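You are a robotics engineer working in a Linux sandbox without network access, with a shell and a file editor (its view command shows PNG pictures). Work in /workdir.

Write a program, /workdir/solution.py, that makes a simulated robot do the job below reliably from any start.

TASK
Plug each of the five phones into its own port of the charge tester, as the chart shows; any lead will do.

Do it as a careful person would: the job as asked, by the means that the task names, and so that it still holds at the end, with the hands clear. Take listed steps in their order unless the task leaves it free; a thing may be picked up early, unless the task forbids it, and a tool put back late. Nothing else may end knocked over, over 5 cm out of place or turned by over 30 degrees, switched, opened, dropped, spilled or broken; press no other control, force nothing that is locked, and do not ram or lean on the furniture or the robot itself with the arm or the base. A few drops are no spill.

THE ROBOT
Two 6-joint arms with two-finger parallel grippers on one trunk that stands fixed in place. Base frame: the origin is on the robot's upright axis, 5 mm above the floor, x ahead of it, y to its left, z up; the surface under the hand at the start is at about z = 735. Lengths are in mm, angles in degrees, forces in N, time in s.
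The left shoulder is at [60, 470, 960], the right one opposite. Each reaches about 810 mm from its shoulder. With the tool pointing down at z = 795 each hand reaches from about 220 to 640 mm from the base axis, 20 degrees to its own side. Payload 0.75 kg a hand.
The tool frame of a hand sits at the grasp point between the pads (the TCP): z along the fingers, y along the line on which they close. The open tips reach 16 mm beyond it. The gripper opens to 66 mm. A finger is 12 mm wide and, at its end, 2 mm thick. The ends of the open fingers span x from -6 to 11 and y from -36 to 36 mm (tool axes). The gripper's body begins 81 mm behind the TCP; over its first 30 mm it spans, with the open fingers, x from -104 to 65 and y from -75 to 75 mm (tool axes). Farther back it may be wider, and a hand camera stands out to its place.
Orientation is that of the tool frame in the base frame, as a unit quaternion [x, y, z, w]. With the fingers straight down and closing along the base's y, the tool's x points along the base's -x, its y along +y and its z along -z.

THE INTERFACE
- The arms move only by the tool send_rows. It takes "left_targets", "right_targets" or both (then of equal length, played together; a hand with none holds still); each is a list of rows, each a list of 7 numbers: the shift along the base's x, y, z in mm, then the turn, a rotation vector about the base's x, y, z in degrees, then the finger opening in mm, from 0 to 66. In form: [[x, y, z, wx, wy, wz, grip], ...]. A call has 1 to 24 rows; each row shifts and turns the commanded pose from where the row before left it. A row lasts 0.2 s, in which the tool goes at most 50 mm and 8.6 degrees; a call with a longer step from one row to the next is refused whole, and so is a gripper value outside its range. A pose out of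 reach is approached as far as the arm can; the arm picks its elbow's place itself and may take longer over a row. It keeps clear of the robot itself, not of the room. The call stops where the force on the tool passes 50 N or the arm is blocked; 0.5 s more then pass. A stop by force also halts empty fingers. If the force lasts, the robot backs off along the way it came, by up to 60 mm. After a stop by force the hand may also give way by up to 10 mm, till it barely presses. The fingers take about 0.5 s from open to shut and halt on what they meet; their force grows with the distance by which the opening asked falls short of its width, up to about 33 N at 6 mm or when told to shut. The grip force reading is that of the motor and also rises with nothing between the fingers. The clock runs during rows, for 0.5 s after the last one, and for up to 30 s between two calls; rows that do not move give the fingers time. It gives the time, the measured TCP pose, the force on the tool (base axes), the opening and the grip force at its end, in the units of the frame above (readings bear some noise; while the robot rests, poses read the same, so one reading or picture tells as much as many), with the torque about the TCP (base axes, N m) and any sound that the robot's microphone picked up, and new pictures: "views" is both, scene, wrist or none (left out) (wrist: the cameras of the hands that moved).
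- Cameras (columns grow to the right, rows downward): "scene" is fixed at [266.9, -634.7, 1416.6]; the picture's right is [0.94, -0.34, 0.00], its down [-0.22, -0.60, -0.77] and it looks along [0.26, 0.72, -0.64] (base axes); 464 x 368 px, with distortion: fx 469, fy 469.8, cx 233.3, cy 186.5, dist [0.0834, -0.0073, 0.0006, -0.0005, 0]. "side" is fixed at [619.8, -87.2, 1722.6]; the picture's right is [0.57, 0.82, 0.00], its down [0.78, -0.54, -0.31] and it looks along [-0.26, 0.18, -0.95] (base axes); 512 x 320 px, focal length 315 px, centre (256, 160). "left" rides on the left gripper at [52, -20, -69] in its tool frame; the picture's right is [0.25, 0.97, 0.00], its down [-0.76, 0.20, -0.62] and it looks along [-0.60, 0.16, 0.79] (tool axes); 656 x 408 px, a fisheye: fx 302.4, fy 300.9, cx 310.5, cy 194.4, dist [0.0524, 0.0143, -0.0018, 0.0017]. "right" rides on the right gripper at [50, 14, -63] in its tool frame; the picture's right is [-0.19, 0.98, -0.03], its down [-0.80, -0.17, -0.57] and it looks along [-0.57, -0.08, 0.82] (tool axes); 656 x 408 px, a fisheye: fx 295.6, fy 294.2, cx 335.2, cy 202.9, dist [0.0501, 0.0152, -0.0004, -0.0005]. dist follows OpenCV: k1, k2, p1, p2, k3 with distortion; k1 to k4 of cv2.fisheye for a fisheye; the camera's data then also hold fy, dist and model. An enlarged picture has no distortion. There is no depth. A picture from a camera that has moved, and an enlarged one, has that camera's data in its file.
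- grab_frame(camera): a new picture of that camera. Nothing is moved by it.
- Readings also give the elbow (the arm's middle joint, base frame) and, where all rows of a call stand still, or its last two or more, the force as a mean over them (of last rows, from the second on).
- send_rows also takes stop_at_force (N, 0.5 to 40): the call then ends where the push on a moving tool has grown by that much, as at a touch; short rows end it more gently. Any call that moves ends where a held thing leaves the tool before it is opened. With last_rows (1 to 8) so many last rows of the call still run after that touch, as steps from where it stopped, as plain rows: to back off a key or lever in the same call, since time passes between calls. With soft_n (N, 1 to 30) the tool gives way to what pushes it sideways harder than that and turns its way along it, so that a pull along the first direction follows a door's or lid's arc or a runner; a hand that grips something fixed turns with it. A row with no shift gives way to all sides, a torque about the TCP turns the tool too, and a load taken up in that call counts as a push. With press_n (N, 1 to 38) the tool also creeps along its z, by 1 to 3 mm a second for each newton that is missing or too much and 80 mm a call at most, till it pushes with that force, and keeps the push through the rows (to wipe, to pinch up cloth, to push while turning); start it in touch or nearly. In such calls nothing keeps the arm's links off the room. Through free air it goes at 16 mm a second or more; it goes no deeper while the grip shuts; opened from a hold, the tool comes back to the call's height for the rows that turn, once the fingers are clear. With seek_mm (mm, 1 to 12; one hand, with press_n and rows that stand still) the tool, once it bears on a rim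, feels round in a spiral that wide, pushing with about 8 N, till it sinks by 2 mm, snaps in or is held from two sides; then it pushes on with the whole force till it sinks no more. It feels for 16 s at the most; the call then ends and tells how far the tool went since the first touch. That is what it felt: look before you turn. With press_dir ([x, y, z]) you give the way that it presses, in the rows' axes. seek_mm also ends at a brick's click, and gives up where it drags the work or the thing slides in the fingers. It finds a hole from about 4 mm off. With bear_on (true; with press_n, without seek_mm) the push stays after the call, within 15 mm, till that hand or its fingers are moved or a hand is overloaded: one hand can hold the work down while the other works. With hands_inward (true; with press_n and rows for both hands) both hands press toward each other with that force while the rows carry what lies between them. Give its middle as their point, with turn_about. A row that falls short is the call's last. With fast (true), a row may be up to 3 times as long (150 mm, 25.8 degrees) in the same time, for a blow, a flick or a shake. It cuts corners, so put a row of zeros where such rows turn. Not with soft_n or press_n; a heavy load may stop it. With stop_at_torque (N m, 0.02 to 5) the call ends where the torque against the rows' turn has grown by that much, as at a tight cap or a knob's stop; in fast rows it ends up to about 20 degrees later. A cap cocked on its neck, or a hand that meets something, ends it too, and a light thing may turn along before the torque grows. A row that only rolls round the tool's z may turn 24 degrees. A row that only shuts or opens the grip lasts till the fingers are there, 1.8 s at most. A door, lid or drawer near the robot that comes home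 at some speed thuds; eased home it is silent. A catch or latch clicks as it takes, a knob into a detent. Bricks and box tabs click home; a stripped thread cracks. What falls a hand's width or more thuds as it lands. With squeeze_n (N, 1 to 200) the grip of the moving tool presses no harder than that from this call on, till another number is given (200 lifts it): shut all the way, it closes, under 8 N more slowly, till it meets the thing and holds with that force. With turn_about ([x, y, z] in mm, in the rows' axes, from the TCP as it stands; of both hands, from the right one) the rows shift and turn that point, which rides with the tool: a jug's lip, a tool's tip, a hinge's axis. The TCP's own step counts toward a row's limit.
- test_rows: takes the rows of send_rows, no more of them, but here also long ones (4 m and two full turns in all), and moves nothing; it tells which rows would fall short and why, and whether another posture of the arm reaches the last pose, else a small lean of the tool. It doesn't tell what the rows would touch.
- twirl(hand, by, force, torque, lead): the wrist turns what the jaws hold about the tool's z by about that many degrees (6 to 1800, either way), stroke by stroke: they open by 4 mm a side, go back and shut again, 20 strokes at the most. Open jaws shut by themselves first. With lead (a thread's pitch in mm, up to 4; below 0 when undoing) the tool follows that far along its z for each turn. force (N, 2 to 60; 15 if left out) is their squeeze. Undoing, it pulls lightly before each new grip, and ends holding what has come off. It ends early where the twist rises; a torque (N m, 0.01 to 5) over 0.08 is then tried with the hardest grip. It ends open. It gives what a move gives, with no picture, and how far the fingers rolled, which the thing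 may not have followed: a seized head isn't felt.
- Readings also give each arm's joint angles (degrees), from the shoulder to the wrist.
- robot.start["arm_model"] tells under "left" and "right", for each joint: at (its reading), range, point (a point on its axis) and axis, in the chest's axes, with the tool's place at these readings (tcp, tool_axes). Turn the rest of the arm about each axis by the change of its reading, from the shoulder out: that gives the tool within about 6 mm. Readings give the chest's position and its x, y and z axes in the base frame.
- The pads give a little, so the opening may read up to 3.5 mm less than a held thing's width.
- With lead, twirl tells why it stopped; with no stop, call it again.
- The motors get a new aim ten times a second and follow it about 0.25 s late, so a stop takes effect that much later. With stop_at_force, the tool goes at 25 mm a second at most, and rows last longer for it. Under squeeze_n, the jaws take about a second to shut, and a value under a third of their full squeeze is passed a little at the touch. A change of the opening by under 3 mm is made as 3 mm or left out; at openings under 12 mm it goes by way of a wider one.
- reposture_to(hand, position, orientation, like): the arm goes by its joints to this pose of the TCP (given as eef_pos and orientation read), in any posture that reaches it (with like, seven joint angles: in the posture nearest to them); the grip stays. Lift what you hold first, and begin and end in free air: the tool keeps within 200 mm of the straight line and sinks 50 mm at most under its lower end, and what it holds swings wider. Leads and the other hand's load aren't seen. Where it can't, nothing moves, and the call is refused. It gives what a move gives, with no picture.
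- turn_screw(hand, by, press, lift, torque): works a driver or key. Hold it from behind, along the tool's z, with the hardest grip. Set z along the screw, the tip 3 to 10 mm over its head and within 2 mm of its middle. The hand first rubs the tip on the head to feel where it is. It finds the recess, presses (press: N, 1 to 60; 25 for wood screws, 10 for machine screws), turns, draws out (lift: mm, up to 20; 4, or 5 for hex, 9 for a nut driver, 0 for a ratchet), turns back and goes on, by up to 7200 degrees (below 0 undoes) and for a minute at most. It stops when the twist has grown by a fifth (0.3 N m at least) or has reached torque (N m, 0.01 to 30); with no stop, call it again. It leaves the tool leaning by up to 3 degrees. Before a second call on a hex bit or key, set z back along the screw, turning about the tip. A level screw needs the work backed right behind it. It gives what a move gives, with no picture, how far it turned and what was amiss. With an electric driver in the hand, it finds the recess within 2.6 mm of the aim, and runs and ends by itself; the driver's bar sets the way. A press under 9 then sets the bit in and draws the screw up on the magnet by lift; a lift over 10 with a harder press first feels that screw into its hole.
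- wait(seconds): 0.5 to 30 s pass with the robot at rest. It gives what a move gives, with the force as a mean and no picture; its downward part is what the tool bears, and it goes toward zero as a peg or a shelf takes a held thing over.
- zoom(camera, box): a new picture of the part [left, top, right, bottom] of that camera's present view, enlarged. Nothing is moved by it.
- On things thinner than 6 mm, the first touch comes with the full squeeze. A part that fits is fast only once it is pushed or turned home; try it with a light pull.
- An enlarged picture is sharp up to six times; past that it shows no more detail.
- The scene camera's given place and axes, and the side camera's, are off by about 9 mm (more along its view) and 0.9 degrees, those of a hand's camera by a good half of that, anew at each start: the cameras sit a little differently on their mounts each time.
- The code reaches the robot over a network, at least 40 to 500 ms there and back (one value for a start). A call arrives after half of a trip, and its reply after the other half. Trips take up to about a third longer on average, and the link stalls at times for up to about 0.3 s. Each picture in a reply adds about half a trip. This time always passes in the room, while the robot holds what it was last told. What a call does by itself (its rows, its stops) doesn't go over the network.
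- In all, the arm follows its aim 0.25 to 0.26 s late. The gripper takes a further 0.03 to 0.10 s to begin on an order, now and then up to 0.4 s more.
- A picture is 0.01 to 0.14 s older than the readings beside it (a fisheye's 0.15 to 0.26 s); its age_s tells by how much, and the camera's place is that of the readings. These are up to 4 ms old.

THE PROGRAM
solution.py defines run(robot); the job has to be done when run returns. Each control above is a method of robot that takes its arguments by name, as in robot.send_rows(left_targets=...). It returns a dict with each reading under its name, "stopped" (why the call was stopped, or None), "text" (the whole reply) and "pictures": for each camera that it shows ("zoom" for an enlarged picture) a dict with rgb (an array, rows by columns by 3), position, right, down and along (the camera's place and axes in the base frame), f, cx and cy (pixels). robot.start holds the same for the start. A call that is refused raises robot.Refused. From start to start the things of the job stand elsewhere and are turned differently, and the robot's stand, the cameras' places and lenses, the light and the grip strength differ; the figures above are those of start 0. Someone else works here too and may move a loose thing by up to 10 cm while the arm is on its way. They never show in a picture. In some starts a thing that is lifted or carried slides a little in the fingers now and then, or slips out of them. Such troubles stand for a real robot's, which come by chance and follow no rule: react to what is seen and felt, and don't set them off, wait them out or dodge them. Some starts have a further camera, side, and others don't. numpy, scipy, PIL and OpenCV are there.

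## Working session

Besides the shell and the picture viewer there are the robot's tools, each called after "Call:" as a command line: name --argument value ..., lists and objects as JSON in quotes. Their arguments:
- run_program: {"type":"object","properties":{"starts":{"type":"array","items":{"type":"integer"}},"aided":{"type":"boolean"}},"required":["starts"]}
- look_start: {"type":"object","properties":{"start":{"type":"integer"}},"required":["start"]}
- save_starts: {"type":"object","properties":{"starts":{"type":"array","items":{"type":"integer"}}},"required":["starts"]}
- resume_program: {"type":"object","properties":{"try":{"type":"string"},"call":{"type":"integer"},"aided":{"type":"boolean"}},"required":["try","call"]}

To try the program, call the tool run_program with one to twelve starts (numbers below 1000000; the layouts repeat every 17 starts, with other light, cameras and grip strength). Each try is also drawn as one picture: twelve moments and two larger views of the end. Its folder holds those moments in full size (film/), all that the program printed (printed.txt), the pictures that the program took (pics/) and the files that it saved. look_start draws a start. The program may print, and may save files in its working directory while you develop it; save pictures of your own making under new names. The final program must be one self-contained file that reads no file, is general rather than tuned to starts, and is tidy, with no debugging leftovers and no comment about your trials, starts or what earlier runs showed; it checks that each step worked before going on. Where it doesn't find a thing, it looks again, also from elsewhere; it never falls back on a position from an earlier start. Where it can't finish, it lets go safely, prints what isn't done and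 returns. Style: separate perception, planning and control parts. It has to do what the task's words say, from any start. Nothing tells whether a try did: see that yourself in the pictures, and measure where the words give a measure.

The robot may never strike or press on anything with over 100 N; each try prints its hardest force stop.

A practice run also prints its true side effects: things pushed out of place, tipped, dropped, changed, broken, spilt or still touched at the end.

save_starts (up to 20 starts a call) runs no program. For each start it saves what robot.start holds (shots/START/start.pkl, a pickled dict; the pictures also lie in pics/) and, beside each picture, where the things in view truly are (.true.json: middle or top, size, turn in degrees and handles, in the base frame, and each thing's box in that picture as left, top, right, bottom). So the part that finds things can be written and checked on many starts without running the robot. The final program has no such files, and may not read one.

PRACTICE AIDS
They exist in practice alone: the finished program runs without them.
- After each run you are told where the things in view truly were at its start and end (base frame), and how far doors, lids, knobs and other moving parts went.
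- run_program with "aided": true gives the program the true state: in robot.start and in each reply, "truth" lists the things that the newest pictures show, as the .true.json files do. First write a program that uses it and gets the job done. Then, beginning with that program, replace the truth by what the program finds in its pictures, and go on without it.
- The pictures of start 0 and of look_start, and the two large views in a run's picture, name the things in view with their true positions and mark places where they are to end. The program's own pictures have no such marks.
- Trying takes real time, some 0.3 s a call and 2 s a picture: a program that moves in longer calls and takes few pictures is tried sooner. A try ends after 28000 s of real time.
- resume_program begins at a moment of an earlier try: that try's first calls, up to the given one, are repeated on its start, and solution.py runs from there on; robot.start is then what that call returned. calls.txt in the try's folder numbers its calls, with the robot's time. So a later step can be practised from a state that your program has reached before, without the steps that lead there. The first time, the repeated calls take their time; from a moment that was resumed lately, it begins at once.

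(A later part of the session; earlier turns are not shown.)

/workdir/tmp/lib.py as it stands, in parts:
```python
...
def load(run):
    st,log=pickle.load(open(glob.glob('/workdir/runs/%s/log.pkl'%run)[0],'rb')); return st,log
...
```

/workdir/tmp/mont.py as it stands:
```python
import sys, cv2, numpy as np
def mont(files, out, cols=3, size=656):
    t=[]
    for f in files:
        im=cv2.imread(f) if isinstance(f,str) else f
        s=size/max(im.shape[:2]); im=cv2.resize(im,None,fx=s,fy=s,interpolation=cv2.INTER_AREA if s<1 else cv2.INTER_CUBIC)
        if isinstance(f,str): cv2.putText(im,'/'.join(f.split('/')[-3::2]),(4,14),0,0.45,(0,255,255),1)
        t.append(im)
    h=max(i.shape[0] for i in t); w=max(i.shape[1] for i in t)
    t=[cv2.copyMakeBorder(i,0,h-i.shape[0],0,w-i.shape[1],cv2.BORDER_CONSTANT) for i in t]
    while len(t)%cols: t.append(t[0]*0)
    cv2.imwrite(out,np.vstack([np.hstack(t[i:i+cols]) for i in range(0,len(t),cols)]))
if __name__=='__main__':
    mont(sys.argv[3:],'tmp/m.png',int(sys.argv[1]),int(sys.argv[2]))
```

```bash
cd /workdir && grep -v "^  top\|lying\|touch aim" runs/014_start35/printed.txt | cut -c1-190
```

```text
rig [514.12 -67.08 783.25   0.15  32.53   4.31  -2.12] table 740.6 chart [219, 300, -216, 137, -135]
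STEP 0 call 108 purple slim plug at [ 500. -249.] 13 right body -3 lean 22 gaps [16. 16.] cost 0.0 -> the phone for port 3
   landed -0.6 miss [-0.81  0.11] plug z -0.9
   width 10.9 excess 0.05
   held 43 q 0.59/4 [ 3.65 -0.32 -0.57 -0.43 -0.3  -0.38] ('slim', [484.0, -276.0, 779.0], 0.0, 91)
   mouth True [ 0.    0.05 -0.63]
   press True 2N(3.5 -0.6 -0.2) 2N(4.4 -0.3 -1.5) 6N(6.2 -0.6 -1.8) 6N(9.0 -0.6 -1.6)* 8N(9.8 -0.5 -1.9) (9.7 -0.4 -1.6)
   seat 44 the phone for port 3 q 0.70 [ 1.05  0.27 -0.02]
STEP 1 call 139 white slim plug at [333. 178.] 34 left body -3 lean 28 gaps [16. 16.] cost 0.0 -> the phone for port 2
   landed 1.1 miss [ 0.23 -1.28] plug z 0.5
   width 10.9 excess 0.00
   held 48 q 0.63/1 [ 0.97  0.17 -0.07  0.87  1.56  0.39] ('slim', [480.0, 230.0, 776.0], 0.0, 89)
   mouth True [ 0.    0.33 -0.12]
   press True 2N(1.4 -0.4 -0.4) 6N(2.9 -0.5 -0.3) 6N(3.4 -0.3 -0.5) 10N(7.2 0.2 -0.2)* 12N(7.5 0.1 -0.8) (7.3 0.2 -0.6)
   seat 49 the phone for port 2 q 0.67 [ 0.34  0.09 -0.08]
STEP 2 call 173 green slim plug at [ 474. -129.] 17 right body -3 lean 28 gaps [16. 16.] cost 0.0 -> the phone for port 5
   landed -0.2 miss [ 0.75 -0.19] plug z -0.5
   width 10.9 excess 0.00
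   held 55 q 0.58/1 [ 1.96 -0.23 -0.21 -1.36  0.82  0.11] ('slim', [482.0, -196.0, 779.0], 1.0, 89)
   mouth False [0. 0. 0.]
   press True 2N(3.5 -1.4 -0.3) 2N(4.1 -1.2 -1.6) 6N(5.6 -0.9 -1.7) 6N(5.8 -0.8 -1.7) 10N(9.8 -0.4 -0.2)* 12N(9.9 -0.8 -2.2) (9.7 -0.5 -1.9)
   seat 56 the phone for port 5 q 0.67 [ 1.08  0.16 -0.03]
STEP 3 call 205 black wide plug at [428.  21.] 28 right body -3 lean 28 gaps [16. 16.] cost 0.0 -> port 4
   landed 0.8 miss [0.63 0.53] plug z -1.5
   width 15.1 excess -0.02
   held 60 q 0.58/1 [ 0.21 -0.08  1.9   0.24  3.25 -0.13] ('wide', [473.0, -94.0, 781.0], 0.0, 87)
   mouth False [0. 0. 0.]
   press True 2N(3.7 -0.3 -1.2) 2N(5.2 0.0 -1.2) 2N(5.2 0.0 -1.3) 6N(7.8 -0.0 -1.3) 6N(10.6 -0.4 -1.5)* 8N(10.7 -0.2 -1.8) (10.6 -0.5 -1.1)
   seat 61 port 4 q 0.49 [ 0.28  0.08 -0.13]
STEP 4 call 247 blue wide plug at [505. 149.] 3 left sleeve -23 lean 15 gaps [ 2. 16.] cost 10.2 -> REST [428. 206.] 0
   landed 0.9 miss [ 2.45 -1.54] plug z 0.4
   width 5.0 excess 0.35
STEP 5 call 262 blue slim plug at [481.  84.] 3 left body -3 lean 28 gaps [16. 16.] cost 0.0 -> the phone for port 1
   landed 0.4 miss [ 0.98 -1.08] plug z -1.3
   width 10.9 excess 0.00
   held 70 q 0.64/1 [0.14 0.24 0.78 0.29 2.22 0.36] ('slim', [481.0, 146.0, 780.0], 1.0, 88)
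   mouth True [ 0.    0.07 -0.07]
   press True 2N(2.7 -0.3 -0.9) 2N(3.1 -0.5 -1.0) 6N(4.5 -0.3 -1.1) 6N(4.6 -0.3 -1.2) 10N(8.4 0.0 -1.0)* 12N(8.6 -0.0 -1.2) (8.2 0.1 -0.9)
   seat 71 the phone for port 1 q 0.72 [ 0.69 -0.09 -0.1 ]
STEP 6 call 296 black slim plug at [485. -55.] 3 right body -4 lean 15 gaps [16.  15.2] cost 3.0 -> REST [429. -10.] 0
   landed 0.9 miss [1.04 0.99] plug z -2.9
   width 10.9 excess 0.00
STEP 7 call 311 black slim plug at [437.  -7.] 35 right sleeve -22 lean 15 gaps [16. 16.] cost 3.0 -> REST [404.  26.] 0
   landed 0.6 miss [-1.01  0.69] plug z -0.2
   width 4.5 excess -0.15
STEP 8 call 329 black slim plug at [406.  37.] 38 left body -3 lean 28 gaps [16. 16.] cost 0.8 -> the phone for port 4
   landed 0.5 miss [-0.03 -0.57] plug z -0.3
   width 10.9 excess 0.00
   held 82 q 0.56/7 [ 1.51  0.4  -0.69  0.25  0.7   0.67] ('slim', [482.0, 64.0, 781.0], 1.0, 90)
   mouth True [ 0.    0.29 -0.05]
   press True 2N(2.8 0.8 -1.1) 2N(3.4 0.5 -1.3) 6N(4.9 0.2 -1.7) 6N(5.1 0.1 -1.8) 10N(8.9 0.5 -1.5)* 12N(9.1 0.3 -1.7) (9.1 0.2 -1.0)
   seat 83 the phone for port 4 q 0.52 [ 1.17  0.77 -0.11]
STEP 9 call 360 blue wide plug at [442. 213.] 13 left body -3 lean 34 gaps [16. 16.] cost 0.0 -> port 1
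   landed 0.8 miss [ 1.75 -1.39] plug z 0.6
   width 15.1 excess -0.02
   held 88 q 0.63/1 [-0.18  0.12  0.26 -0.14  0.61  0.69] ('wide', [477.0, -11.0, 783.0], 1.0, 91)
   mouth True [ 0.    0.15 -0.04]
   [call 382] ['stopped in row 4 (left hand): the arm was blocked; the commanded pose is now the measured one']
   press None 2N(1.7 -1.0 0.4) 6N(5.4 0.0 0.4) 6N(7.2 0.1 0.6) 6N(7.3 -0.1 0.5) 10N(9.9 0.0 0.0)*
Trying anew, since the left arm was stopped: stopped in row 4 (left hand): the arm was blocked; the commanded pose is now the measured one.
   [call 384] ['stopped in row 5 (left hand): the held thing left the tool; the commanded pose is now the measured one']
STEP 10 call 395 white wide plug at [401. 155.] -58 left body -4 lean 15 gaps [16. 16.] cost 3.0 -> REST [354.  38.] 0
   landed 2.0 miss [2.9  1.78] plug z 0.8
   width 15.1 excess -0.02
STEP 11 call 410 white wide plug at [348.  50.] -65 left nose 16 lean 15 gaps [16. 16.] cost 3.0 -> REST [329.  26.] 0
   landed 0.2 miss [2.45 1.15] plug z 1.7
   width 11.2 excess 0.05
STEP 12 call 427 white wide plug at [329.  34.] -37 left sleeve -23 lean 15 gaps [16. 16.] cost 3.0 -> REST [379.  26.] 0
   landed 0.7 miss [-1.84  0.05] plug z -0.0
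   width 4.8 excess 0.15
STEP 13 call 442 white wide plug at [375.  24.] -35 left body -4 lean 15 gaps [16. 16.] cost 3.8 -> REST [329.  26.] 0
   landed 0.2 miss [-1.04  0.06] plug z 1.2
   width 15.1 excess -0.02
STEP 14 call 467 purple wide plug at [ 472. -205.] 34 right body -7 lean 22 gaps [16.   6.4] cost 1.0 -> port 3
   landed -0.5 miss [ 0.07 -0.85] plug z 0.3
   width 15.1 excess -0.02
   held 111 q 0.53/7 [ 1.5  -0.04 -1.29  0.51  0.31 -0.35] ('wide', [478.0, -66.0, 777.0], 0.0, 91)
   mouth False [0. 0. 0.]
   press True 2N(3.3 0.3 -0.6) 2N(3.7 0.5 -0.7) 6N(5.3 0.2 -1.0) 6N(5.8 0.4 -1.0) 10N(10.5 0.0 -1.3)* 12N(10.7 0.0 -1.6) (10.3 -0.2 -0.7)
   seat 112 port 3 q 0.70 [ 0.62 -0.04 -0.03]
STEP 15 call 500 white wide plug at [333.  28.] -30 left sleeve -23 lean 15 gaps [16. 16.] cost 3.8 -> REST [379.  38.] 20
   landed 6.9 miss [ 2.43 -2.09] plug z 0.7
Trying anew, since a finger did not get down beside the white wide plug.
STEP 16 call 513 white wide plug at [332.  29.] -32 left nose 16 lean 15 gaps [16.   9.7] cost 3.8 -> REST [379.  38.] 20
   landed 0.5 miss [ 0.08 -1.94] plug z 0.8
   width 12.4 excess 1.25
STEP 17 call 528 white wide plug at [377.  51.] -29 left body -4 lean 15 gaps [ 7.9 16. ] cost 4.9 -> REST [329.  38.] 0
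   landed 0.5 miss [-0.31  0.08] plug z 0.5
   width 15.4 excess 0.28
STEP 18 call 545 white wide plug at [332.  39.] -29 left nose 16 lean 15 gaps [16. 16.] cost 4.5 -> REST [379.  38.] 0
   landed 0.6 miss [ 0.5  -0.65] plug z 0.9
   width 12.6 excess 1.45
STEP 19 call 560 white wide plug at [380.  47.] -28 left body -4 lean 15 gaps [ 9.8 16. ] cost 5.2 -> REST [329.  38.] 0
   landed 0.8 miss [ 1.52 -1.08] plug z 2.1
   width 15.3 excess 0.18
STEP 20 call 575 white wide plug at [330.  45.] -53 left nose 16 lean 15 gaps [16. 16.] cost 5.2 -> REST [379.  38.] 0
   landed 0.6 miss [ 0.56 -0.43] plug z 0.8
   width 11.2 excess 0.05
STEP 21 call 590 white wide plug at [381.  47.] -30 left body -4 lean 15 gaps [ 9.3 16. ] cost 6.0 -> REST [329.  38.] 0
   landed 0.1 miss [-0.65 -0.53] plug z 1.5
   width 15.1 excess -0.02
STEP 22 call 605 white wide plug at [333.  41.] -29 left sleeve -23 lean 15 gaps [15.7 16. ] cost 6.2 -> REST [379.  38.] 0
   landed 0.7 miss [ 0.86 -1.48] plug z 1.0
   width 4.8 excess 0.15
STEP 23 call 620 white wide plug at [377.  37.] -28 left nose 16 lean 15 gaps [16. 16.] cost 6.0 -> REST [329.  38.] 20
   landed 0.3 miss [-0.24  0.05] plug z -0.3
   width 12.3 excess 1.15
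STEP 24 call 635 white wide plug at [326.  50.] -36 left body -4 lean 15 gaps [14. 16.] cost 6.8 -> REST [379.  38.] 0
   landed 0.7 miss [ 1.   -1.06] plug z 0.2
   width 15.3 excess 0.18
STEP 25 call 654 white wide plug at [378.  39.] -17 left sleeve -23 lean 15 gaps [16. 16.] cost 7.0 -> REST [429. -22.] -19
   landed 0.6 miss [ 0.49 -1.26] plug z 1.1
   width 4.3 excess -0.35
STEP 26 call 674 white wide plug at [432. -21.] -21 right body -3 lean 28 gaps [16. 16.] cost 4.5 -> port 2
   landed 1.1 miss [-1.09 -0.47] plug z -0.1
   width 15.3 excess 0.18
   held 152 q 0.58/1 [-1.24 -0.62  1.21 -0.96 -1.19  0.22] ('wide', [475.0, -25.0, 785.0], 0.0, 91)
   mouth True [ 0.    0.24 -0.04]
   press True 2N(4.3 -1.4 -0.9) 2N(5.7 -0.8 -0.8) 2N(6.3 -0.5 -0.9) 6N(8.7 -0.8 -1.4) 6N(11.7 -0.9 -1.3)* 8N(12.0 -0.6 -1.6) (11.8 -0.7 -1.0)
   seat 153 port 2 q 0.71 [ 0.5   0.15 -0.02]
STEP 27 call 731 green wide plug at [487. -73.] -17 right sleeve -21 lean 37 gaps [16.   4.8] cost 5.5 -> REST [ 429. -190.] 0
   landed 0.8 miss [-0.85  0.2 ] plug z -0.1
   width 3.9 excess -0.75
   [call 743] ['stopped in row 7 (right hand): the force on the tool passed its limit at 50 N (the readings are from after the stop); the commanded pose is now the measured one']
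Trying anew, since the right arm was stopped: stopped in row 7 (right hand): the force on the tool passed its limit at 50 N (the readings are from after the stop); the commanded pose is now 
   [call 745] ['heard: pop']
STEP 28 call 757 blue wide plug at [ 398. -185.] -54 right nose 16 lean 15 gaps [16. 16.] cost 3.0 -> REST [354.  26.] 0
   landed 0.4 miss [ 0.16 -0.16] plug z 1.5
   width 11.2 excess 0.05
STEP 29 call 777 green wide plug at [348.  20.] 30 left nose 16 lean 15 gaps [16.  14.3] cost 3.0 -> REST [329.  50.] 20
   landed 51.2 miss [ 1.43 -1.3 ] plug z 0.0
Trying anew, since the green wide plug is not where it was seen.
STEP 30 call 785 green wide plug at [347.  20.] 30 left nose 16 lean 15 gaps [16. 14.] cost 5.5 -> REST [329.  50.] 20
   landed 51.5 miss [0.76 0.51] plug z 0.0
Trying anew, since the green wide plug is not where it was seen.
STEP 31 call 793 green wide plug at [348.  20.] 30 left nose 16 lean 15 gaps [16.  14.1] cost 8.0 -> REST [329.  50.] 20
   landed 48.2 miss [1.78 0.26] plug z 0.0
Trying anew, since the green wide plug is not where it was seen.
STEP 32 call 801 green wide plug at [347.  20.] 30 left nose 16 lean 15 gaps [16.  14.2] cost 10.5 -> REST [329.  50.] 20
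   landed 52.6 miss [ 1.29 -0.27] plug z 0.0
Trying anew, since the green wide plug is not where it was seen.
STEP 33 call 809 green wide plug at [347.  20.] 30 left nose 16 lean 15 gaps [16.  14.4] cost 13.0 -> REST [329.  50.] 20
   landed 51.5 miss [ 1.68 -0.09] plug z 0.0
Trying anew, since the green wide plug is not where it was seen.
STEP 34 call 817 green wide plug at [347.  20.] 30 right body -3 lean 28 gaps [1.3 2.6] cost 14.4 -> port 5
   landed 52.7 miss [0.86 1.75] plug z 0.0
Trying anew, since the green wide plug is not where it was seen.
STEP 35 call 827 green wide plug at [348.  20.] 30 left nose 16 lean 15 gaps [16. 14.] cost 15.5 -> REST [329.  50.] 20
   landed 52.0 miss [ 1.92 -0.24] plug z 0.0
Trying anew, since the green wide plug is not where it was seen.
STEP 36 call 835 green wide plug at [347.  20.] 30 right body -3 lean 28 gaps [1.4 2.6] cost 16.9 -> port 5
   landed 51.0 miss [-1.06  0.91] plug z 0.0
Trying anew, since the green wide plug is not where it was seen.
STEP 37 call 845 green wide plug at [347.  20.] 30 left nose 16 lean 15 gaps [16.  14.6] cost 18.0 -> REST [329.  50.] 20
   landed 51.8 miss [ 2.14 -0.24] plug z 0.0
Trying anew, since the green wide plug is not where it was seen.
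STEP 38 call 853 green wide plug at [347.  20.] 30 left sleeve -14 lean 0 gaps [1.8 2.8] cost 19.1 -> REST [329.  50.] 20
   landed 15.2 miss [-3.4   3.81] plug z 0.1
Trying anew, since the green wide plug is not where it was seen.
STEP 39 call 865 green wide plug at [333.  25.] 61 right body -3 lean 10 gaps [ 1.4 16. ] cost 13.0 -> port 5
   landed 51.1 miss [1.08 1.96] plug z 0.0
Trying anew, since the green wide plug is not where it was seen.
STEP 40 call 875 green wide plug at [336.  29.] 66 right body -3 lean 28 gaps [ 1.3 16. ] cost 15.5 -> port 5
   landed 48.6 miss [-2.25  0.96] plug z 0.0
Trying anew, since the green wide plug is not where it was seen.
STEP 41 call 885 green wide plug at [336.  29.] 66 right body -3 lean 28 gaps [ 1.4 16. ] cost 18.0 -> port 5
   landed 48.8 miss [-0.05  0.76] plug z 0.0
Trying anew, since the green wide plug is not where it was seen.
STEP 42 call 895 green wide plug at [334.  25.] 64 right body -3 lean 16 gaps [1.4 9.5] cost 20.5 -> port 5
   landed 49.8 miss [-0.66  1.2 ] plug z 0.0
Trying anew, since the green wide plug is not where it was seen.
STEP 43 call 911 green wide plug at [333.  25.] 59 right nose 16 lean 15 gaps [16. 16.] cost 20.5 -> REST [429. -34.] 0
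   landed 50.7 miss [1.13 0.46] plug z 0.0
Trying anew, since the green wide plug is not where it was seen.
STEP 44 call 927 green wide plug at [334.  25.] 64 left sleeve -23 lean 15 gaps [1.1 3.8] cost 20.5 -> REST [429. -34.] -19
   landed 50.7 miss [ 1.18 -0.01] plug z 0.0
Trying anew, since the green wide plug is not where it was seen.
STEP 45 call 935 green wide plug at [336.  29.] 66 right body -3 lean 28 gaps [ 1.4 16. ] cost 23.0 -> port 5
   landed 48.7 miss [-1.14  1.25] plug z 0.0
Trying anew, since the green wide plug is not where it was seen.
STEP 46 call 945 green wide plug at [334.  25.] 63 left nose 16 lean 15 gaps [16. 16.] cost 23.0 -> REST [379.  50.] 20
   landed 50.7 miss [0.04 0.15] plug z 0.0
Trying anew, since the green wide plug is not where it was seen.
STEP 47 call 961 green wide plug at [336.  30.] 66 left sleeve -23 lean 15 gaps [1.2 3. ] cost 24.2 -> REST [429. -34.] -19
   landed 51.4 miss [0.48 0.35] plug z 0.0
Trying anew, since the green wide plug is not where it was seen.
STEP 48 call 969 green wide plug at [334.  25.] 64 right body -3 lean 16 gaps [ 1.4 16. ] cost 25.5 -> port 5
   landed 52.9 miss [1.49 0.61] plug z 0.0
Trying anew, since the green wide plug is not where it was seen.
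STEP 49 call 989 green wide plug at [333.  25.] 59 right nose 16 lean 15 gaps [16. 16.] cost 25.5 -> REST [429. -34.] 0
   landed 52.1 miss [1.58 1.67] plug z 0.0
Trying anew, since the green wide plug is not where it was seen.
STEP 50 call 1003 green wide plug at [334.  25.] 63 left sleeve -23 lean 15 gaps [1.2 3.6] cost 25.7 -> REST [429. -34.] -19
   landed 50.6 miss [0.12 0.55] plug z 0.0
Trying anew, since the green wide plug is not where it was seen.
STEP 51 call 1013 green wide plug at [336.  29.] 66 right body -3 lean 28 gaps [ 1.3 16. ] cost 28.0 -> port 5
   landed 50.3 miss [-1.42  0.7 ] plug z 0.0
Trying anew, since the green wide plug is not where it was seen.
STEP 52 call 1023 green wide plug at [334.  25.] 64 left nose 16 lean 15 gaps [16. 16.] cost 28.0 -> REST [379.  50.] 20
   landed 50.0 miss [0.19 0.98] plug z 0.0
Trying anew, since the green wide plug is not where it was seen.
STEP 53 call 1039 green wide plug at [336.  29.] 66 left sleeve -23 lean 15 gaps [1.3 2.9] cost 29.5 -> REST [429. -34.] -19
   landed 52.7 miss [-0.38 -0.96] plug z 0.0
Trying anew, since the green wide plug is not where it was seen.
STEP 54 call 1047 green wide plug at [334.  25.] 63 right body -3 lean 16 gaps [ 1.4 16. ] cost 30.5 -> port 5
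   landed 48.9 miss [-2.38  0.2 ] plug z 0.0
Trying anew, since the green wide plug is not where it was seen.
STEP 55 call 1067 green wide plug at [333.  25.] 60 right nose 16 lean 15 gaps [16. 16.] cost 30.5 -> REST [429. -34.] 0
   landed 53.2 miss [1.38 0.95] plug z 0.0
Trying anew, since the green wide plug is not where it was seen.
STEP 56 call 1081 green wide plug at [334.  26.] 64 left sleeve -23 lean 15 gaps [1.2 3.4] cost 31.2 -> REST [429. -34.] -19
   landed 51.6 miss [ 0.65 -0.65] plug z 0.0
Trying anew, since the green wide plug is not where it was seen.
STEP 57 call 1091 green wide plug at [336.  29.] 66 right body -3 lean 28 gaps [ 1.4 16. ] cost 33.0 -> port 5
   landed 50.2 miss [-1.55  1.51] plug z 0.0
Trying anew, since the green wide plug is not where it was seen.
STEP 58 call 1109 green wide plug at [334.  24.] 63 left sleeve -23 lean 15 gaps [1.2 3.8] cost 33.0 -> REST [429. -34.] -19
   landed 50.5 miss [ 1.02 -0.68] plug z 0.0
Trying anew, since the green wide plug is not where it was seen.
STEP 59 call 1127 green wide plug at [333.  25.] 59 right nose 16 lean 15 gaps [16. 16.] cost 33.0 -> REST [429. -34.] 0
   landed 48.0 miss [-0.61  1.35] plug z 0.0
Trying anew, since the green wide plug is not where it was seen.
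RESULT empty ['port 1', 'port 5'] steps 60 sweeps 3 [(None, 'blue'), ('white', 'white'), ('purple', 'purple'), ('black', 'black'), (None, 'green')]
calls 1139 real 3618 cpu 824 sim 2884
                                                                                                                                                                                              
```

```bash
cd /workdir && python tmp/views.py runs/014_start0 3 620 91 93 99 107 142 144 2>&1 | tail -3; cat tmp/views.py; ls runs/014_start0 runs/014_start0/film
```

```text
    st,log=pickle.load(open(glob.glob('/workdir/runs/%s/log.pkl'%run)[0],'rb')); return st,log
                            ~~~~~~~~~~~~~~~~~~~~~~~~~~~~~~~~~~~~~~~~~^^^
IndexError: list index out of range
# usage: views.py run cols size idx...
from lib import *
st,log=load(sys.argv[1]); V=[l for l in log if l['kind']=='view']; ims=[]
for i in map(int,sys.argv[4:]):
    v=logview(V[i]); im=bgr(v,.75)
    for l in log:
        if l['kind']=='fit' and l['view']==V[i]['index']:
            K=WIDE if l['k']=='wide' else SLIM; draw(im,v,K.plug,l['frame'],l['scale'],text=l.get('text'))
    cv2.putText(im,'%d %s %s'%(V[i]['index'],V[i]['h'],V[i]['tag']),(5,25),0,.8,(0,0,255),2); ims.append(im)
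mont(ims,'tmp/m.png',int(sys.argv[2]),int(sys.argv[3]))
runs/014_start0:
calls.txt
film
film.png
log.pkl
pics
printed.txt
solution.py

runs/014_start0/film:
00_0s.png
01_46s.png
02_82s.png
03_141s.png
04_232s.png
05_322s.png
06_503s.png
07_666s.png
08_827s.png
09_1023s.png
10_1201s.png
11_1420s.png
```

```bash
cd /workdir && python tmp/views.py 014_start0 3 620 91 93 99 107 142 144 2>&1 | tail -3
```

```text
(no output)
```

View /workdir/tmp/m.png

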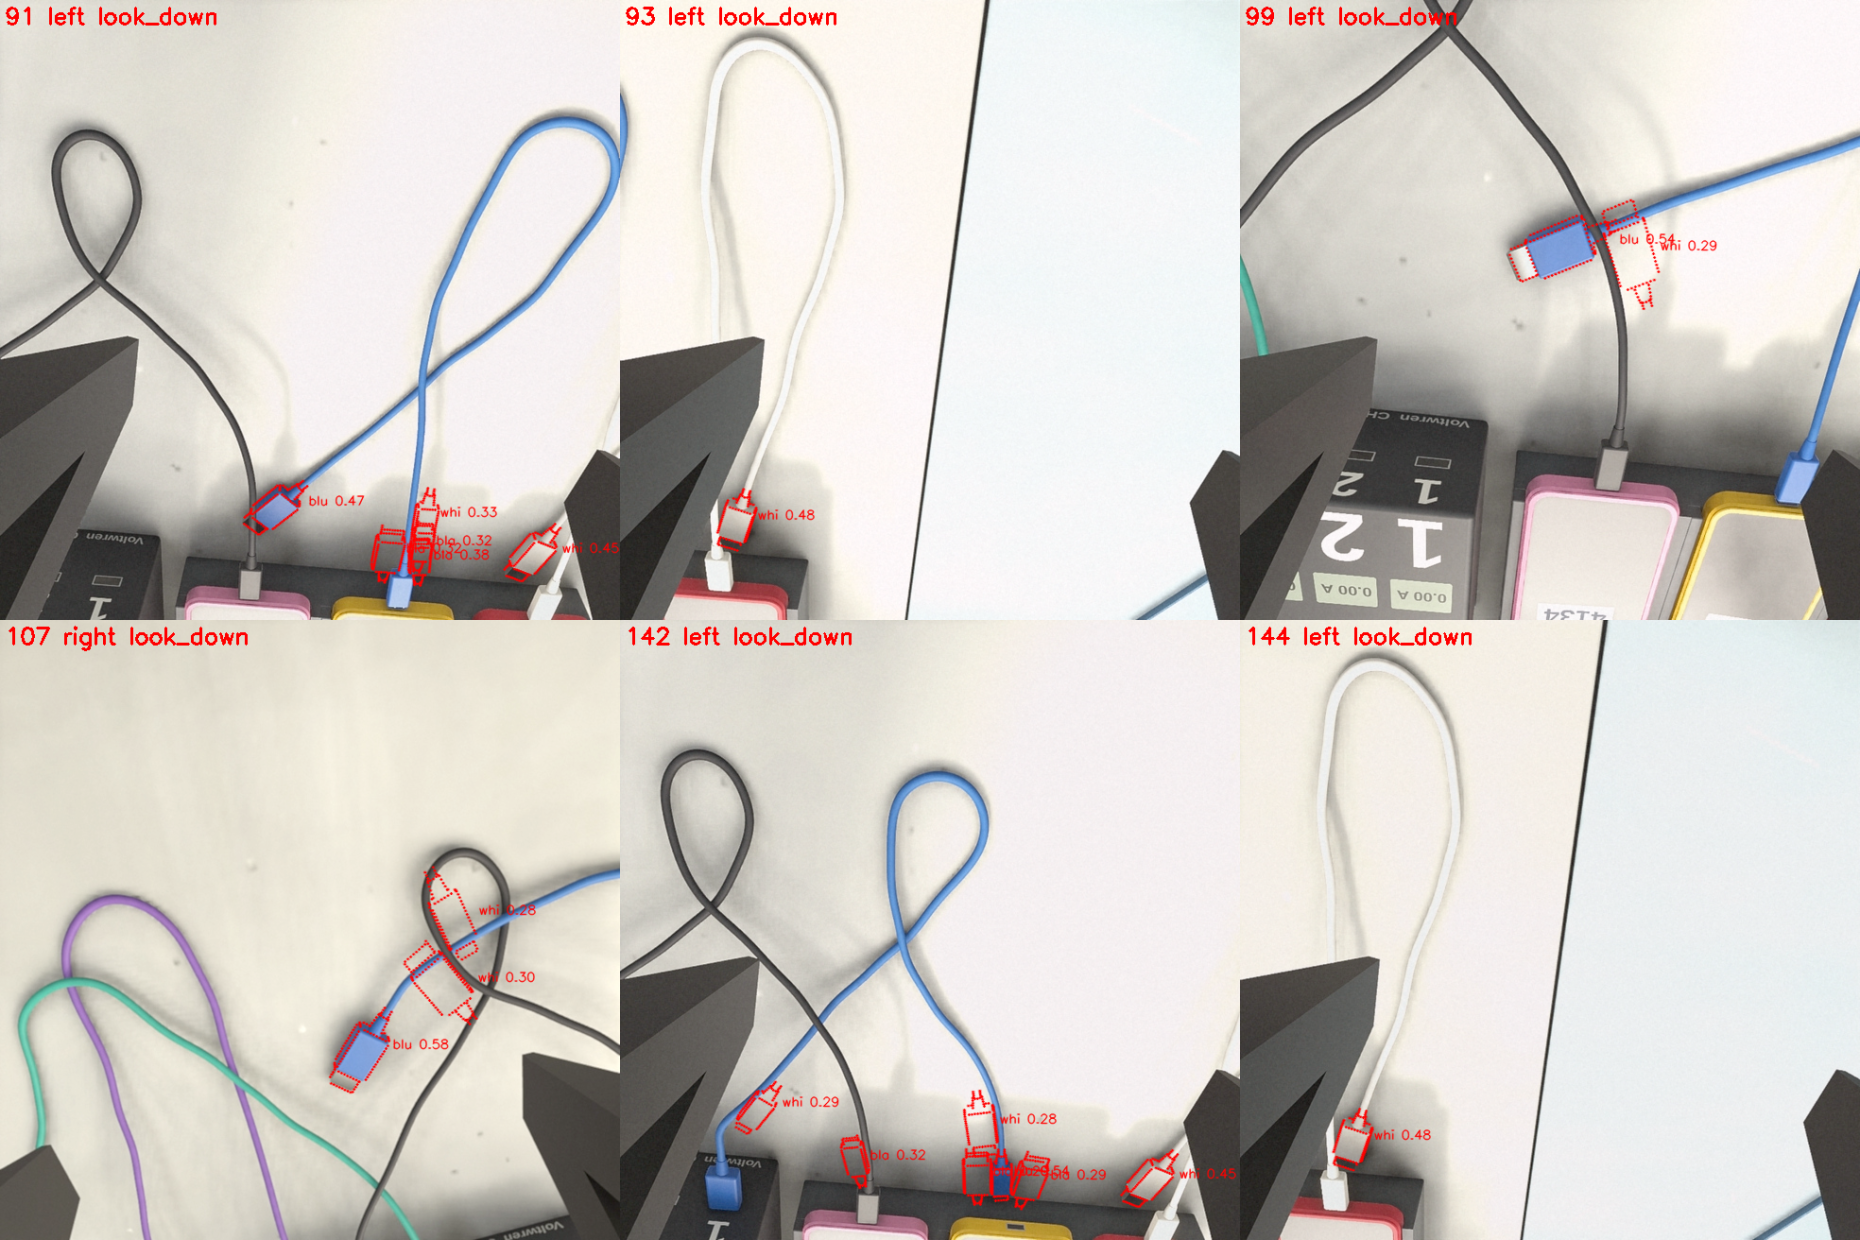

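```bash
cd /workdir && grep  "STEP\|Trying\|call\|press F\|RESULT\|^rig" runs/014_start45/printed.txt | cut -c1-150 | head -70
```

```text
rig [ 566.91 -189.66  784.76  -11.06   30.9     2.69   -0.29] table 744.2 chart [219, 299, -216, 139, -136]
STEP 0 call 112 purple slim plug at [ 475. -406.] -86 right body -3 lean 28 gaps [16. 16.] cost 0.0 -> the phone for port 3
STEP 1 call 143 green slim plug at [ 504. -228.] 5 right body -3 lean 28 gaps [16. 16.] cost 0.0 -> the phone for port 5
STEP 2 call 175 white slim plug at [574.  61.] -10 left body -3 lean 34 gaps [16. 16.] cost 0.0 -> the phone for port 2
STEP 3 call 205 black wide plug at [ 506. -108.] -13 right body -3 lean 28 gaps [16. 16.] cost 0.0 -> port 4
STEP 4 call 236 black slim plug at [ 523. -138.] 28 right body -4 lean 15 gaps [16. 16.] cost 3.0 -> REST [ 497. -105.] -11
STEP 5 call 255 green wide plug at [ 483. -173.] 42 right nose 15 lean 15 gaps [16. 16.] cost 3.0 -> REST [ 416. -126.] -11
Trying anew, since the fingers closed to 14.1 mm, which is not the green wide plug.
STEP 6 call 274 green wide plug at [ 485. -173.] 41 right body -3 lean 28 gaps [16. 16.] cost 0.0 -> port 5
STEP 7 call 307 black slim plug at [ 514. -102.] 46 right sleeve -22 lean 15 gaps [16. 16.] cost 3.0 -> REST [ 446. -107.] -11
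STEP 8 call 324 blue wide plug at [468. -40.] -10 right nose 16 lean 28 gaps [16.   3.4] cost 8.2 -> REST [401. -74.] -11
Trying anew, since the fingers closed to 12.9 mm, which is not the blue wide plug.
STEP 9 call 341 black slim plug at [475. -76.] 54 right sleeve -22 lean 15 gaps [16. 16.] cost 3.8 -> REST [ 492. -128.] -11
STEP 10 call 360 black slim plug at [ 502. -104.] 35 right nose 15 lean 15 gaps [16. 16.] cost 3.0 -> REST [448. -95.] -11
STEP 11 call 377 black slim plug at [483. -74.] 52 right body -4 lean 15 gaps [ 9.4 16. ] cost 3.8 -> REST [423. -90.] -11
STEP 12 call 394 black slim plug at [462. -69.] 48 right sleeve -22 lean 15 gaps [16. 16.] cost 4.5 -> REST [ 497. -105.] -11
STEP 13 call 411 blue slim plug at [466. -37.] -12 right sleeve -22 lean 15 gaps [13.5 16. ] cost 3.0 -> REST [428. -67.] -11
STEP 14 call 428 blue slim plug at [427. -71.] -17 right body -4 lean 15 gaps [16. 16.] cost 3.0 -> REST [ 394. -109.] -11
STEP 15 call 443 blue slim plug at [ 395. -114.] -24 right nose 15 lean 15 gaps [16. 16.] cost 3.0 -> REST [ 385. -156.] -11
STEP 16 call 458 blue wide plug at [480. -22.] 11 right body -3 lean 28 gaps [16. 16.] cost 0.0 -> port 1
STEP 17 call 492 white wide plug at [592.  64.] -14 left body -2 lean 37 gaps [16. 16.] cost 3.0 -> REST [469.  11.] 8
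STEP 18 call 511 white wide plug at [476.   2.] -51 left nose 16 lean 28 gaps [16. 16.] cost 3.0 -> REST [408. -38.] -11
STEP 19 call 531 white wide plug at [412. -29.] -68 right sleeve -24 lean 0 gaps [16. 16.] cost 3.0 -> REST [399. -85.] -11
Trying anew, since a finger did not get down beside the white wide plug.
STEP 20 call 546 white wide plug at [409. -32.] -72 right nose 14 lean 0 gaps [16. 16.] cost 3.8 -> REST [399. -85.] -11
STEP 21 call 565 black slim plug at [504. -94.] 25 right nose 15 lean 15 gaps [16.   7.4] cost 4.4 -> REST [ 490. -140.] -11
Trying anew, since a finger did not get down beside the black slim plug.
STEP 22 call 580 black slim plug at [504. -97.] 30 right sleeve -22 lean 15 gaps [16. 16.] cost 5.2 -> REST [ 485. -164.] 8
   [call 589] ['stopped in row 9 (right hand): the held thing left the tool; the commanded pose is now the measured one']
Trying anew, since the right arm was stopped: stopped in row 9 (right hand): the held thing left the tool; the commanded pose is now the measured one.
STEP 23 call 600 white wide plug at [404. -84.] -70 right nose 15 lean 15 gaps [16. 16.] cost 4.5 -> REST [450. -83.] -11
STEP 24 call 615 white wide plug at [453. -84.] -43 right body -3 lean 28 gaps [16. 16.] cost 0.8 -> port 2
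STEP 25 call 648 blue slim plug at [ 389. -192.] -70 right sleeve -23 lean 0 gaps [16.   2.3] cost 10.6 -> REST [ 416. -126.] -11
Trying anew, since the fingers closed to 10.3 mm, which is not the blue slim plug.
STEP 26 call 669 blue slim plug at [ 390. -193.] -72 right body -4 lean 15 gaps [14.4  1.3] cost 11.8 -> REST [ 416. -126.] -11
STEP 27 call 684 blue slim plug at [ 432. -132.] -16 right body -4 lean 15 gaps [16. 16.] cost 4.5 -> REST [423. -90.] -11
STEP 28 call 701 blue slim plug at [ 427. -141.] -35 right body -4 lean 15 gaps [16. 16.] cost 5.2 -> REST [426. -79.] -11
STEP 29 call 720 blue slim plug at [ 429. -137.] -40 right sleeve -22 lean 15 gaps [16. 16.] cost 6.2 -> REST [ 485. -164.] -11
STEP 30 call 737 blue slim plug at [ 484. -174.] -26 right nose 15 lean 15 gaps [16. 16.] cost 3.8 -> REST [428. -67.] -11
STEP 31 call 758 blue slim plug at [ 423. -143.] -48 right body -4 lean 15 gaps [16.   2.3] cost 12.9 -> REST [ 485. -164.] -11
STEP 32 call 775 blue slim plug at [ 485. -173.] -24 right nose 15 lean 15 gaps [16. 16.] cost 4.5 -> REST [428. -67.] -11
STEP 33 call 796 black slim plug at [497. -94.] 33 right sleeve -22 lean 15 gaps [16. 16.] cost 7.8 -> REST [450. -83.] -11
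Trying anew, since the fingers closed to 1.5 mm, which is not the black slim plug.
STEP 34 call 815 black slim plug at [501. -90.] 35 right nose 15 lean 15 gaps [16.  14.6] cost 6.2 -> REST [450. -83.] -11
Trying anew, since the black slim plug is not where it was seen.
STEP 35 call 827 blue slim plug at [ 417. -149.] -55 right body -4 lean 15 gaps [16.   2.3] cost 13.5 -> REST [ 485. -164.] -11
STEP 36 call 846 blue slim plug at [ 485. -170.] -23 right nose 15 lean 15 gaps [16. 16.] cost 5.2 -> REST [428. -67.] -11
STEP 37 call 865 black slim plug at [489. -99.] 32 right body -4 lean 15 gaps [16. 16.] cost 4.5 -> REST [450. -83.] -11
Trying anew, since the fingers closed to 12.5 mm, which is not the black slim plug.
STEP 38 call 884 blue slim plug at [ 414. -157.] -62 right sleeve -22 lean 15 gaps [16.   2.3] cost 13.8 -> REST [ 485. -164.] -11
STEP 39 call 903 blue slim plug at [ 484. -174.] -27 right nose 15 lean 15 gaps [16. 16.] cost 6.0 -> REST [450. -83.] -11
STEP 40 call 918 blue slim plug at [ 449. -111.] -9 right body -4 lean 15 gaps [16. 16.] cost 7.5 -> REST [428. -67.] -11
STEP 41 call 935 blue slim plug at [ 437. -127.] -24 right body -4 lean 15 gaps [16. 16.] cost 8.2 -> REST [450. -83.] -11
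STEP 42 call 950 blue slim plug at [ 457. -105.] -6 right sleeve -22 lean 15 gaps [16. 16.] cost 7.8 -> REST [430. -55.] -11
STEP 43 call 967 blue slim plug at [ 439. -125.] -25 right sleeve -22 lean 15 gaps [16. 16.] cost 8.5 -> REST [450. -83.] -11
STEP 44 call 982 blue slim plug at [ 456. -107.] -9 right body -4 lean 15 gaps [16.  14.2] cost 9.0 -> REST [430. -55.] -11
STEP 45 call 999 blue slim plug at [ 443. -123.] -23 right sleeve -22 lean 15 gaps [16. 16.] cost 9.2 -> REST [450. -83.] -11
STEP 46 call 1016 blue slim plug at [ 455. -108.] -10 right body -4 lean 15 gaps [16. 16.] cost 9.8 -> REST [430. -55.] -11
STEP 47 call 1033 blue slim plug at [ 443. -123.] -22 right sleeve -22 lean 15 gaps [16. 16.] cost 10.0 -> REST [450. -83.] -11
STEP 48 call 1048 blue slim plug at [ 457. -108.] -10 right body -4 lean 15 gaps [16.  14.7] cost 10.5 -> REST [430. -55.] -11
STEP 49 call 1065 blue slim plug at [ 443. -123.] -22 right sleeve -22 lean 15 gaps [16. 16.] cost 10.8 -> REST [450. -83.] -11
Trying anew, since the fingers closed to 10.6 mm, which is not the blue slim plug.
STEP 50 call 1080 blue slim plug at [ 444. -122.] -22 right body -4 lean 15 gaps [16. 16.] cost 11.2 -> REST [450. -83.] -11
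STEP 51 call 1097 blue slim plug at [ 458. -108.] -9 right body -4 lean 15 gaps [16.  14.4] cost 12.0 -> REST [ 414. -137.] -11
STEP 52 call 1112 blue slim plug at [ 419. -156.] -37 right sleeve -22 lean 15 gaps [16. 16.] cost 13.2 -> REST [ 421. -102.] -11
Trying anew, since the fingers closed to 10.6 mm, which is not the blue slim plug.
STEP 53 call 1129 blue slim plug at [ 418. -157.] -38 right body -5 lean 0 gaps [16.   4.9] cost 15.1 -> REST [ 421. -102.] -11
STEP 54 call 1151 blue slim plug at [ 429. -139.] -31 right body -4 lean 15 gaps [16. 16.] cost 13.5 -> REST [426. -79.] -11
STEP 55 call 1168 blue slim plug at [ 436. -132.] -29 right body -4 lean 15 gaps [16. 16.] cost 14.2 -> REST [450. -83.] -11
STEP 56 call 1185 blue slim plug at [ 457. -108.] -9 right nose 13 lean 0 gaps [16.   3.8] cost 11.2 -> REST [ 414. -137.] -11
```

```bash
cd /workdir && python tmp/views.py 014_start0 3 520 115 116 117 118 119 120 2>&1 | tail -3; sed -n 508,526p runs/014_start0/calls.txt | cut -c1-150
```

```text
508 1034.4 s zoom
509 1036.6 s send_rows
510 1038.6 s send_rows
511 1040.7 s send_rows
512 1042.7 s send_rows
513 1044.7 s send_rows
514 1046.7 s send_rows
515 1048.7 s send_rows
516 1051.5 s send_rows
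517 1053.9 s send_rows
518 1054.0 s zoom
519 1056.3 s send_rows
520 1058.3 s send_rows
521 1060.3 s send_rows
522 1062.3 s send_rows
523 1064.3 s send_rows
524 1066.3 s send_rows
525 1068.3 s send_rows
526 1070.4 s send_rows
```

View /workdir/tmp/m.png

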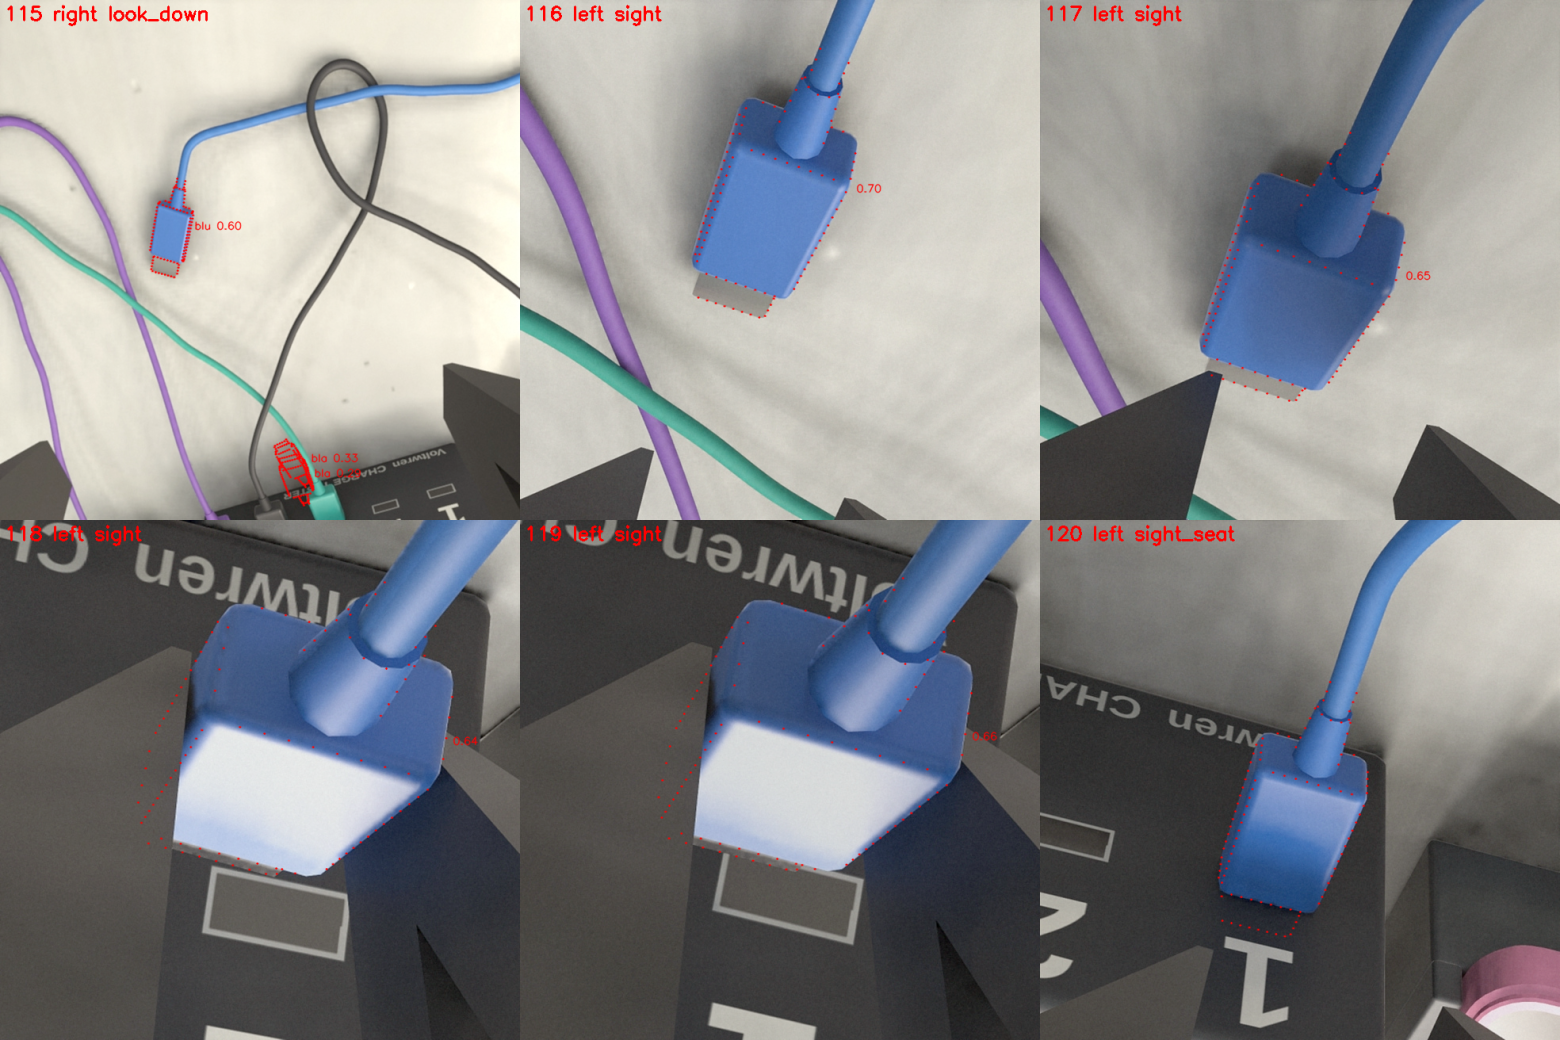

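```bash
cd /workdir && cat > tmp/t11.py <<'E'
from lib import *
st,log=load('014_start0'); V=[l for l in log if l['kind']=='view']
print([ (t['name'],t.get('centre'),t.get('size')) for t in st['truth'] if 'plug' not in t['name']])
for i in (43,55,59,91,98,99,102,104,108,114,116,118,119,120,124,125):
    print(i,V[i]['call'],[(t['name'][:12],t['centre'],t['yaw'],t.get('tilt')) for t in V[i]['truth'] if 'centre' in t and abs(t['centre'][1]-228)<22 and t['centre'][0]>430])
E
cd tmp && python t11.py; cd ..; cat tmp/lib.py
```

```text
[('white charging lead', [319.0, 278.0, 737.0], None), ('blue charging lead', [314.0, 186.0, 737.0], None), ('black charging lead', [287.0, 105.0, 737.0], None), ('teal charging lead', [319.0, -62.0, 737.0], None), ('purple charging lead', [324.0, -180.0, 737.0], None), ('cased phone', [550.0, 232.0, 775.0], [68.0, 140.0, 13.0])]
43 130 [('slim lead pl', [438.0, 236.0, 739.0], -87.0, 90), ('slim lead pl', [468.0, 221.0, 775.0], -82.0, 90), ('cased phone', [550.0, 232.0, 775.0], -82.0, 0)]
55 197 [('slim lead pl', [438.0, 236.0, 739.0], -87.0, 90), ('slim lead pl', [468.0, 221.0, 775.0], -82.0, 90), ('cased phone', [550.0, 232.0, 775.0], -82.0, 0)]
59 225 [('slim lead pl', [466.0, 220.0, 774.0], -79.0, 92)]
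91 393 [('slim lead pl', [466.0, 220.0, 774.0], -79.0, 92)]
98 416 [('slim lead pl', [466.0, 221.0, 774.0], -81.0, 91)]
99 418 [('slim lead pl', [466.0, 221.0, 774.0], -81.0, 91)]
102 433 [('slim lead pl', [466.0, 220.0, 774.0], -81.0, 91)]
104 441 [('slim lead pl', [466.0, 220.0, 774.0], -81.0, 91)]
108 461 [('slim lead pl', [466.0, 220.0, 774.0], -80.0, 91)]
114 492 [('slim lead pl', [466.0, 220.0, 774.0], -78.0, 91)]
116 498 [('slim lead pl', [466.0, 220.0, 774.0], -78.0, 91)]
118 508 [('slim lead pl', [466.0, 219.0, 774.0], -77.0, 91)]
119 518 [('slim lead pl', [466.0, 219.0, 774.0], -77.0, 91)]
120 533 [('slim lead pl', [474.0, 216.0, 740.0], -72.0, 86)]
124 546 [('slim lead pl', [474.0, 216.0, 740.0], -72.0, 86)]
125 548 [('slim lead pl', [474.0, 216.0, 740.0], -72.0, 86)]
import pickle,sys,glob,time
sys.path.insert(0,'/workdir/tmp')
from mont import mont
import types
_src=''.join(open(f).read() for f in sorted(glob.glob('/workdir/src/[a-y]_*.py')))
open('/workdir/tmp/sol.py','w').write(_src)
from sol import *
import sol
np.set_printoptions(precision=2,suppress=True,linewidth=200)
def picview(pic):
    T=np.eye(4); T[:3,:3]=np.array([pic['right'],pic['down'],pic['along']]).T; T[:3,3]=pic['position']
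    return View(pic,T)
def bgr(view,gamma=1): return np.ascontiguousarray((255*(view.rgb[:,:,::-1]/255)**gamma).astype(np.uint8))
def draw(im,view,shape,frame,scale=1,col=(0,0,255),text=None):
    px=view.trace(shape,frame,scale)[1]
    for u,v in px: cv2.circle(im,(int(round(u*8)),int(round(v*8))),6,col,-1,cv2.LINE_AA,3)
    if text: cv2.putText(im,text,(int(px[:,0].max())+2,int(px[:,1].mean())),0,.45,col,1,cv2.LINE_AA)
def load(run):
    st,log=pickle.load(open(glob.glob('/workdir/runs/%s/log.pkl'%run)[0],'rb')); return st,log
def logview(l,model=None):
    v=View(dict(rgb=cv2.imdecode(l['png'],1),f=l['f'],cx=l['c'][0],cy=l['c'][1]),l['camera'],l['tool'])
    if model is not None:
        v.tool=model.tool(l['q']); v.camera=v.tool@inverse(l['tool'])@l['camera']
    return v
class Fake:
    def __init__(s,st,log,h):
        s.name=h; s.side=1 if h=='left' else -1; s.chain=Chain(st['arm_model'][h],np.array([0,0,960.])); s.model=TrueArm(s.chain)
        s.L=[l for l in log if l['kind']=='view' and l['h']==h]; s.i=0; s.angles=s.L[0]['q']; s.mount=inverse(s.L[0]['tool'])@s.L[0]['camera']; s.width=66
    tool=property(lambda s:s.model.tool(s.angles))
    def move(s,*a,**k): pass
    park=grip=move
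    def look(s,place,half):
        l=s.L[s.i]; s.i+=1; s.angles=l['q']; s.width=l['width']; v=logview(l); v.tool=s.tool; v.camera=s.tool@s.mount; v.l=l; return v
def resid(rig): return np.array([ (lambda T,a:T[:3,:3]@a.T@a@(apply(inverse(T),s.frame[:3,3])-e))(m.tool(q),unit(a)) for m,q,s,e,a in rig.sightings])
def logrig(st,log):
    r=[l for l in log if l['kind']=='rig'][0]; M=[TrueArm(Chain(st['arm_model'][h],np.array([0,0,960.]))) for h in ('left','right')]
    for m,e in zip(M,r['errors']): m.errors=e
    rig=Rig(M,np.array([0,1,0.]),np.zeros(3)); [rig.add_phone(0) for _ in range(5)]; rig.values=r['values']; rig.lay_out(); return rig
def trueplugs(truth):
    out=[];col=None
    for t in truth:
        if 'charging lead' in t['name']: col=t['name'].split()[0].replace('teal','green')
        if 'plug' in t['name']: out.append((col,t['name'].split()[0],np.array(t['centre']),t['yaw']+90,t))
    return out
```

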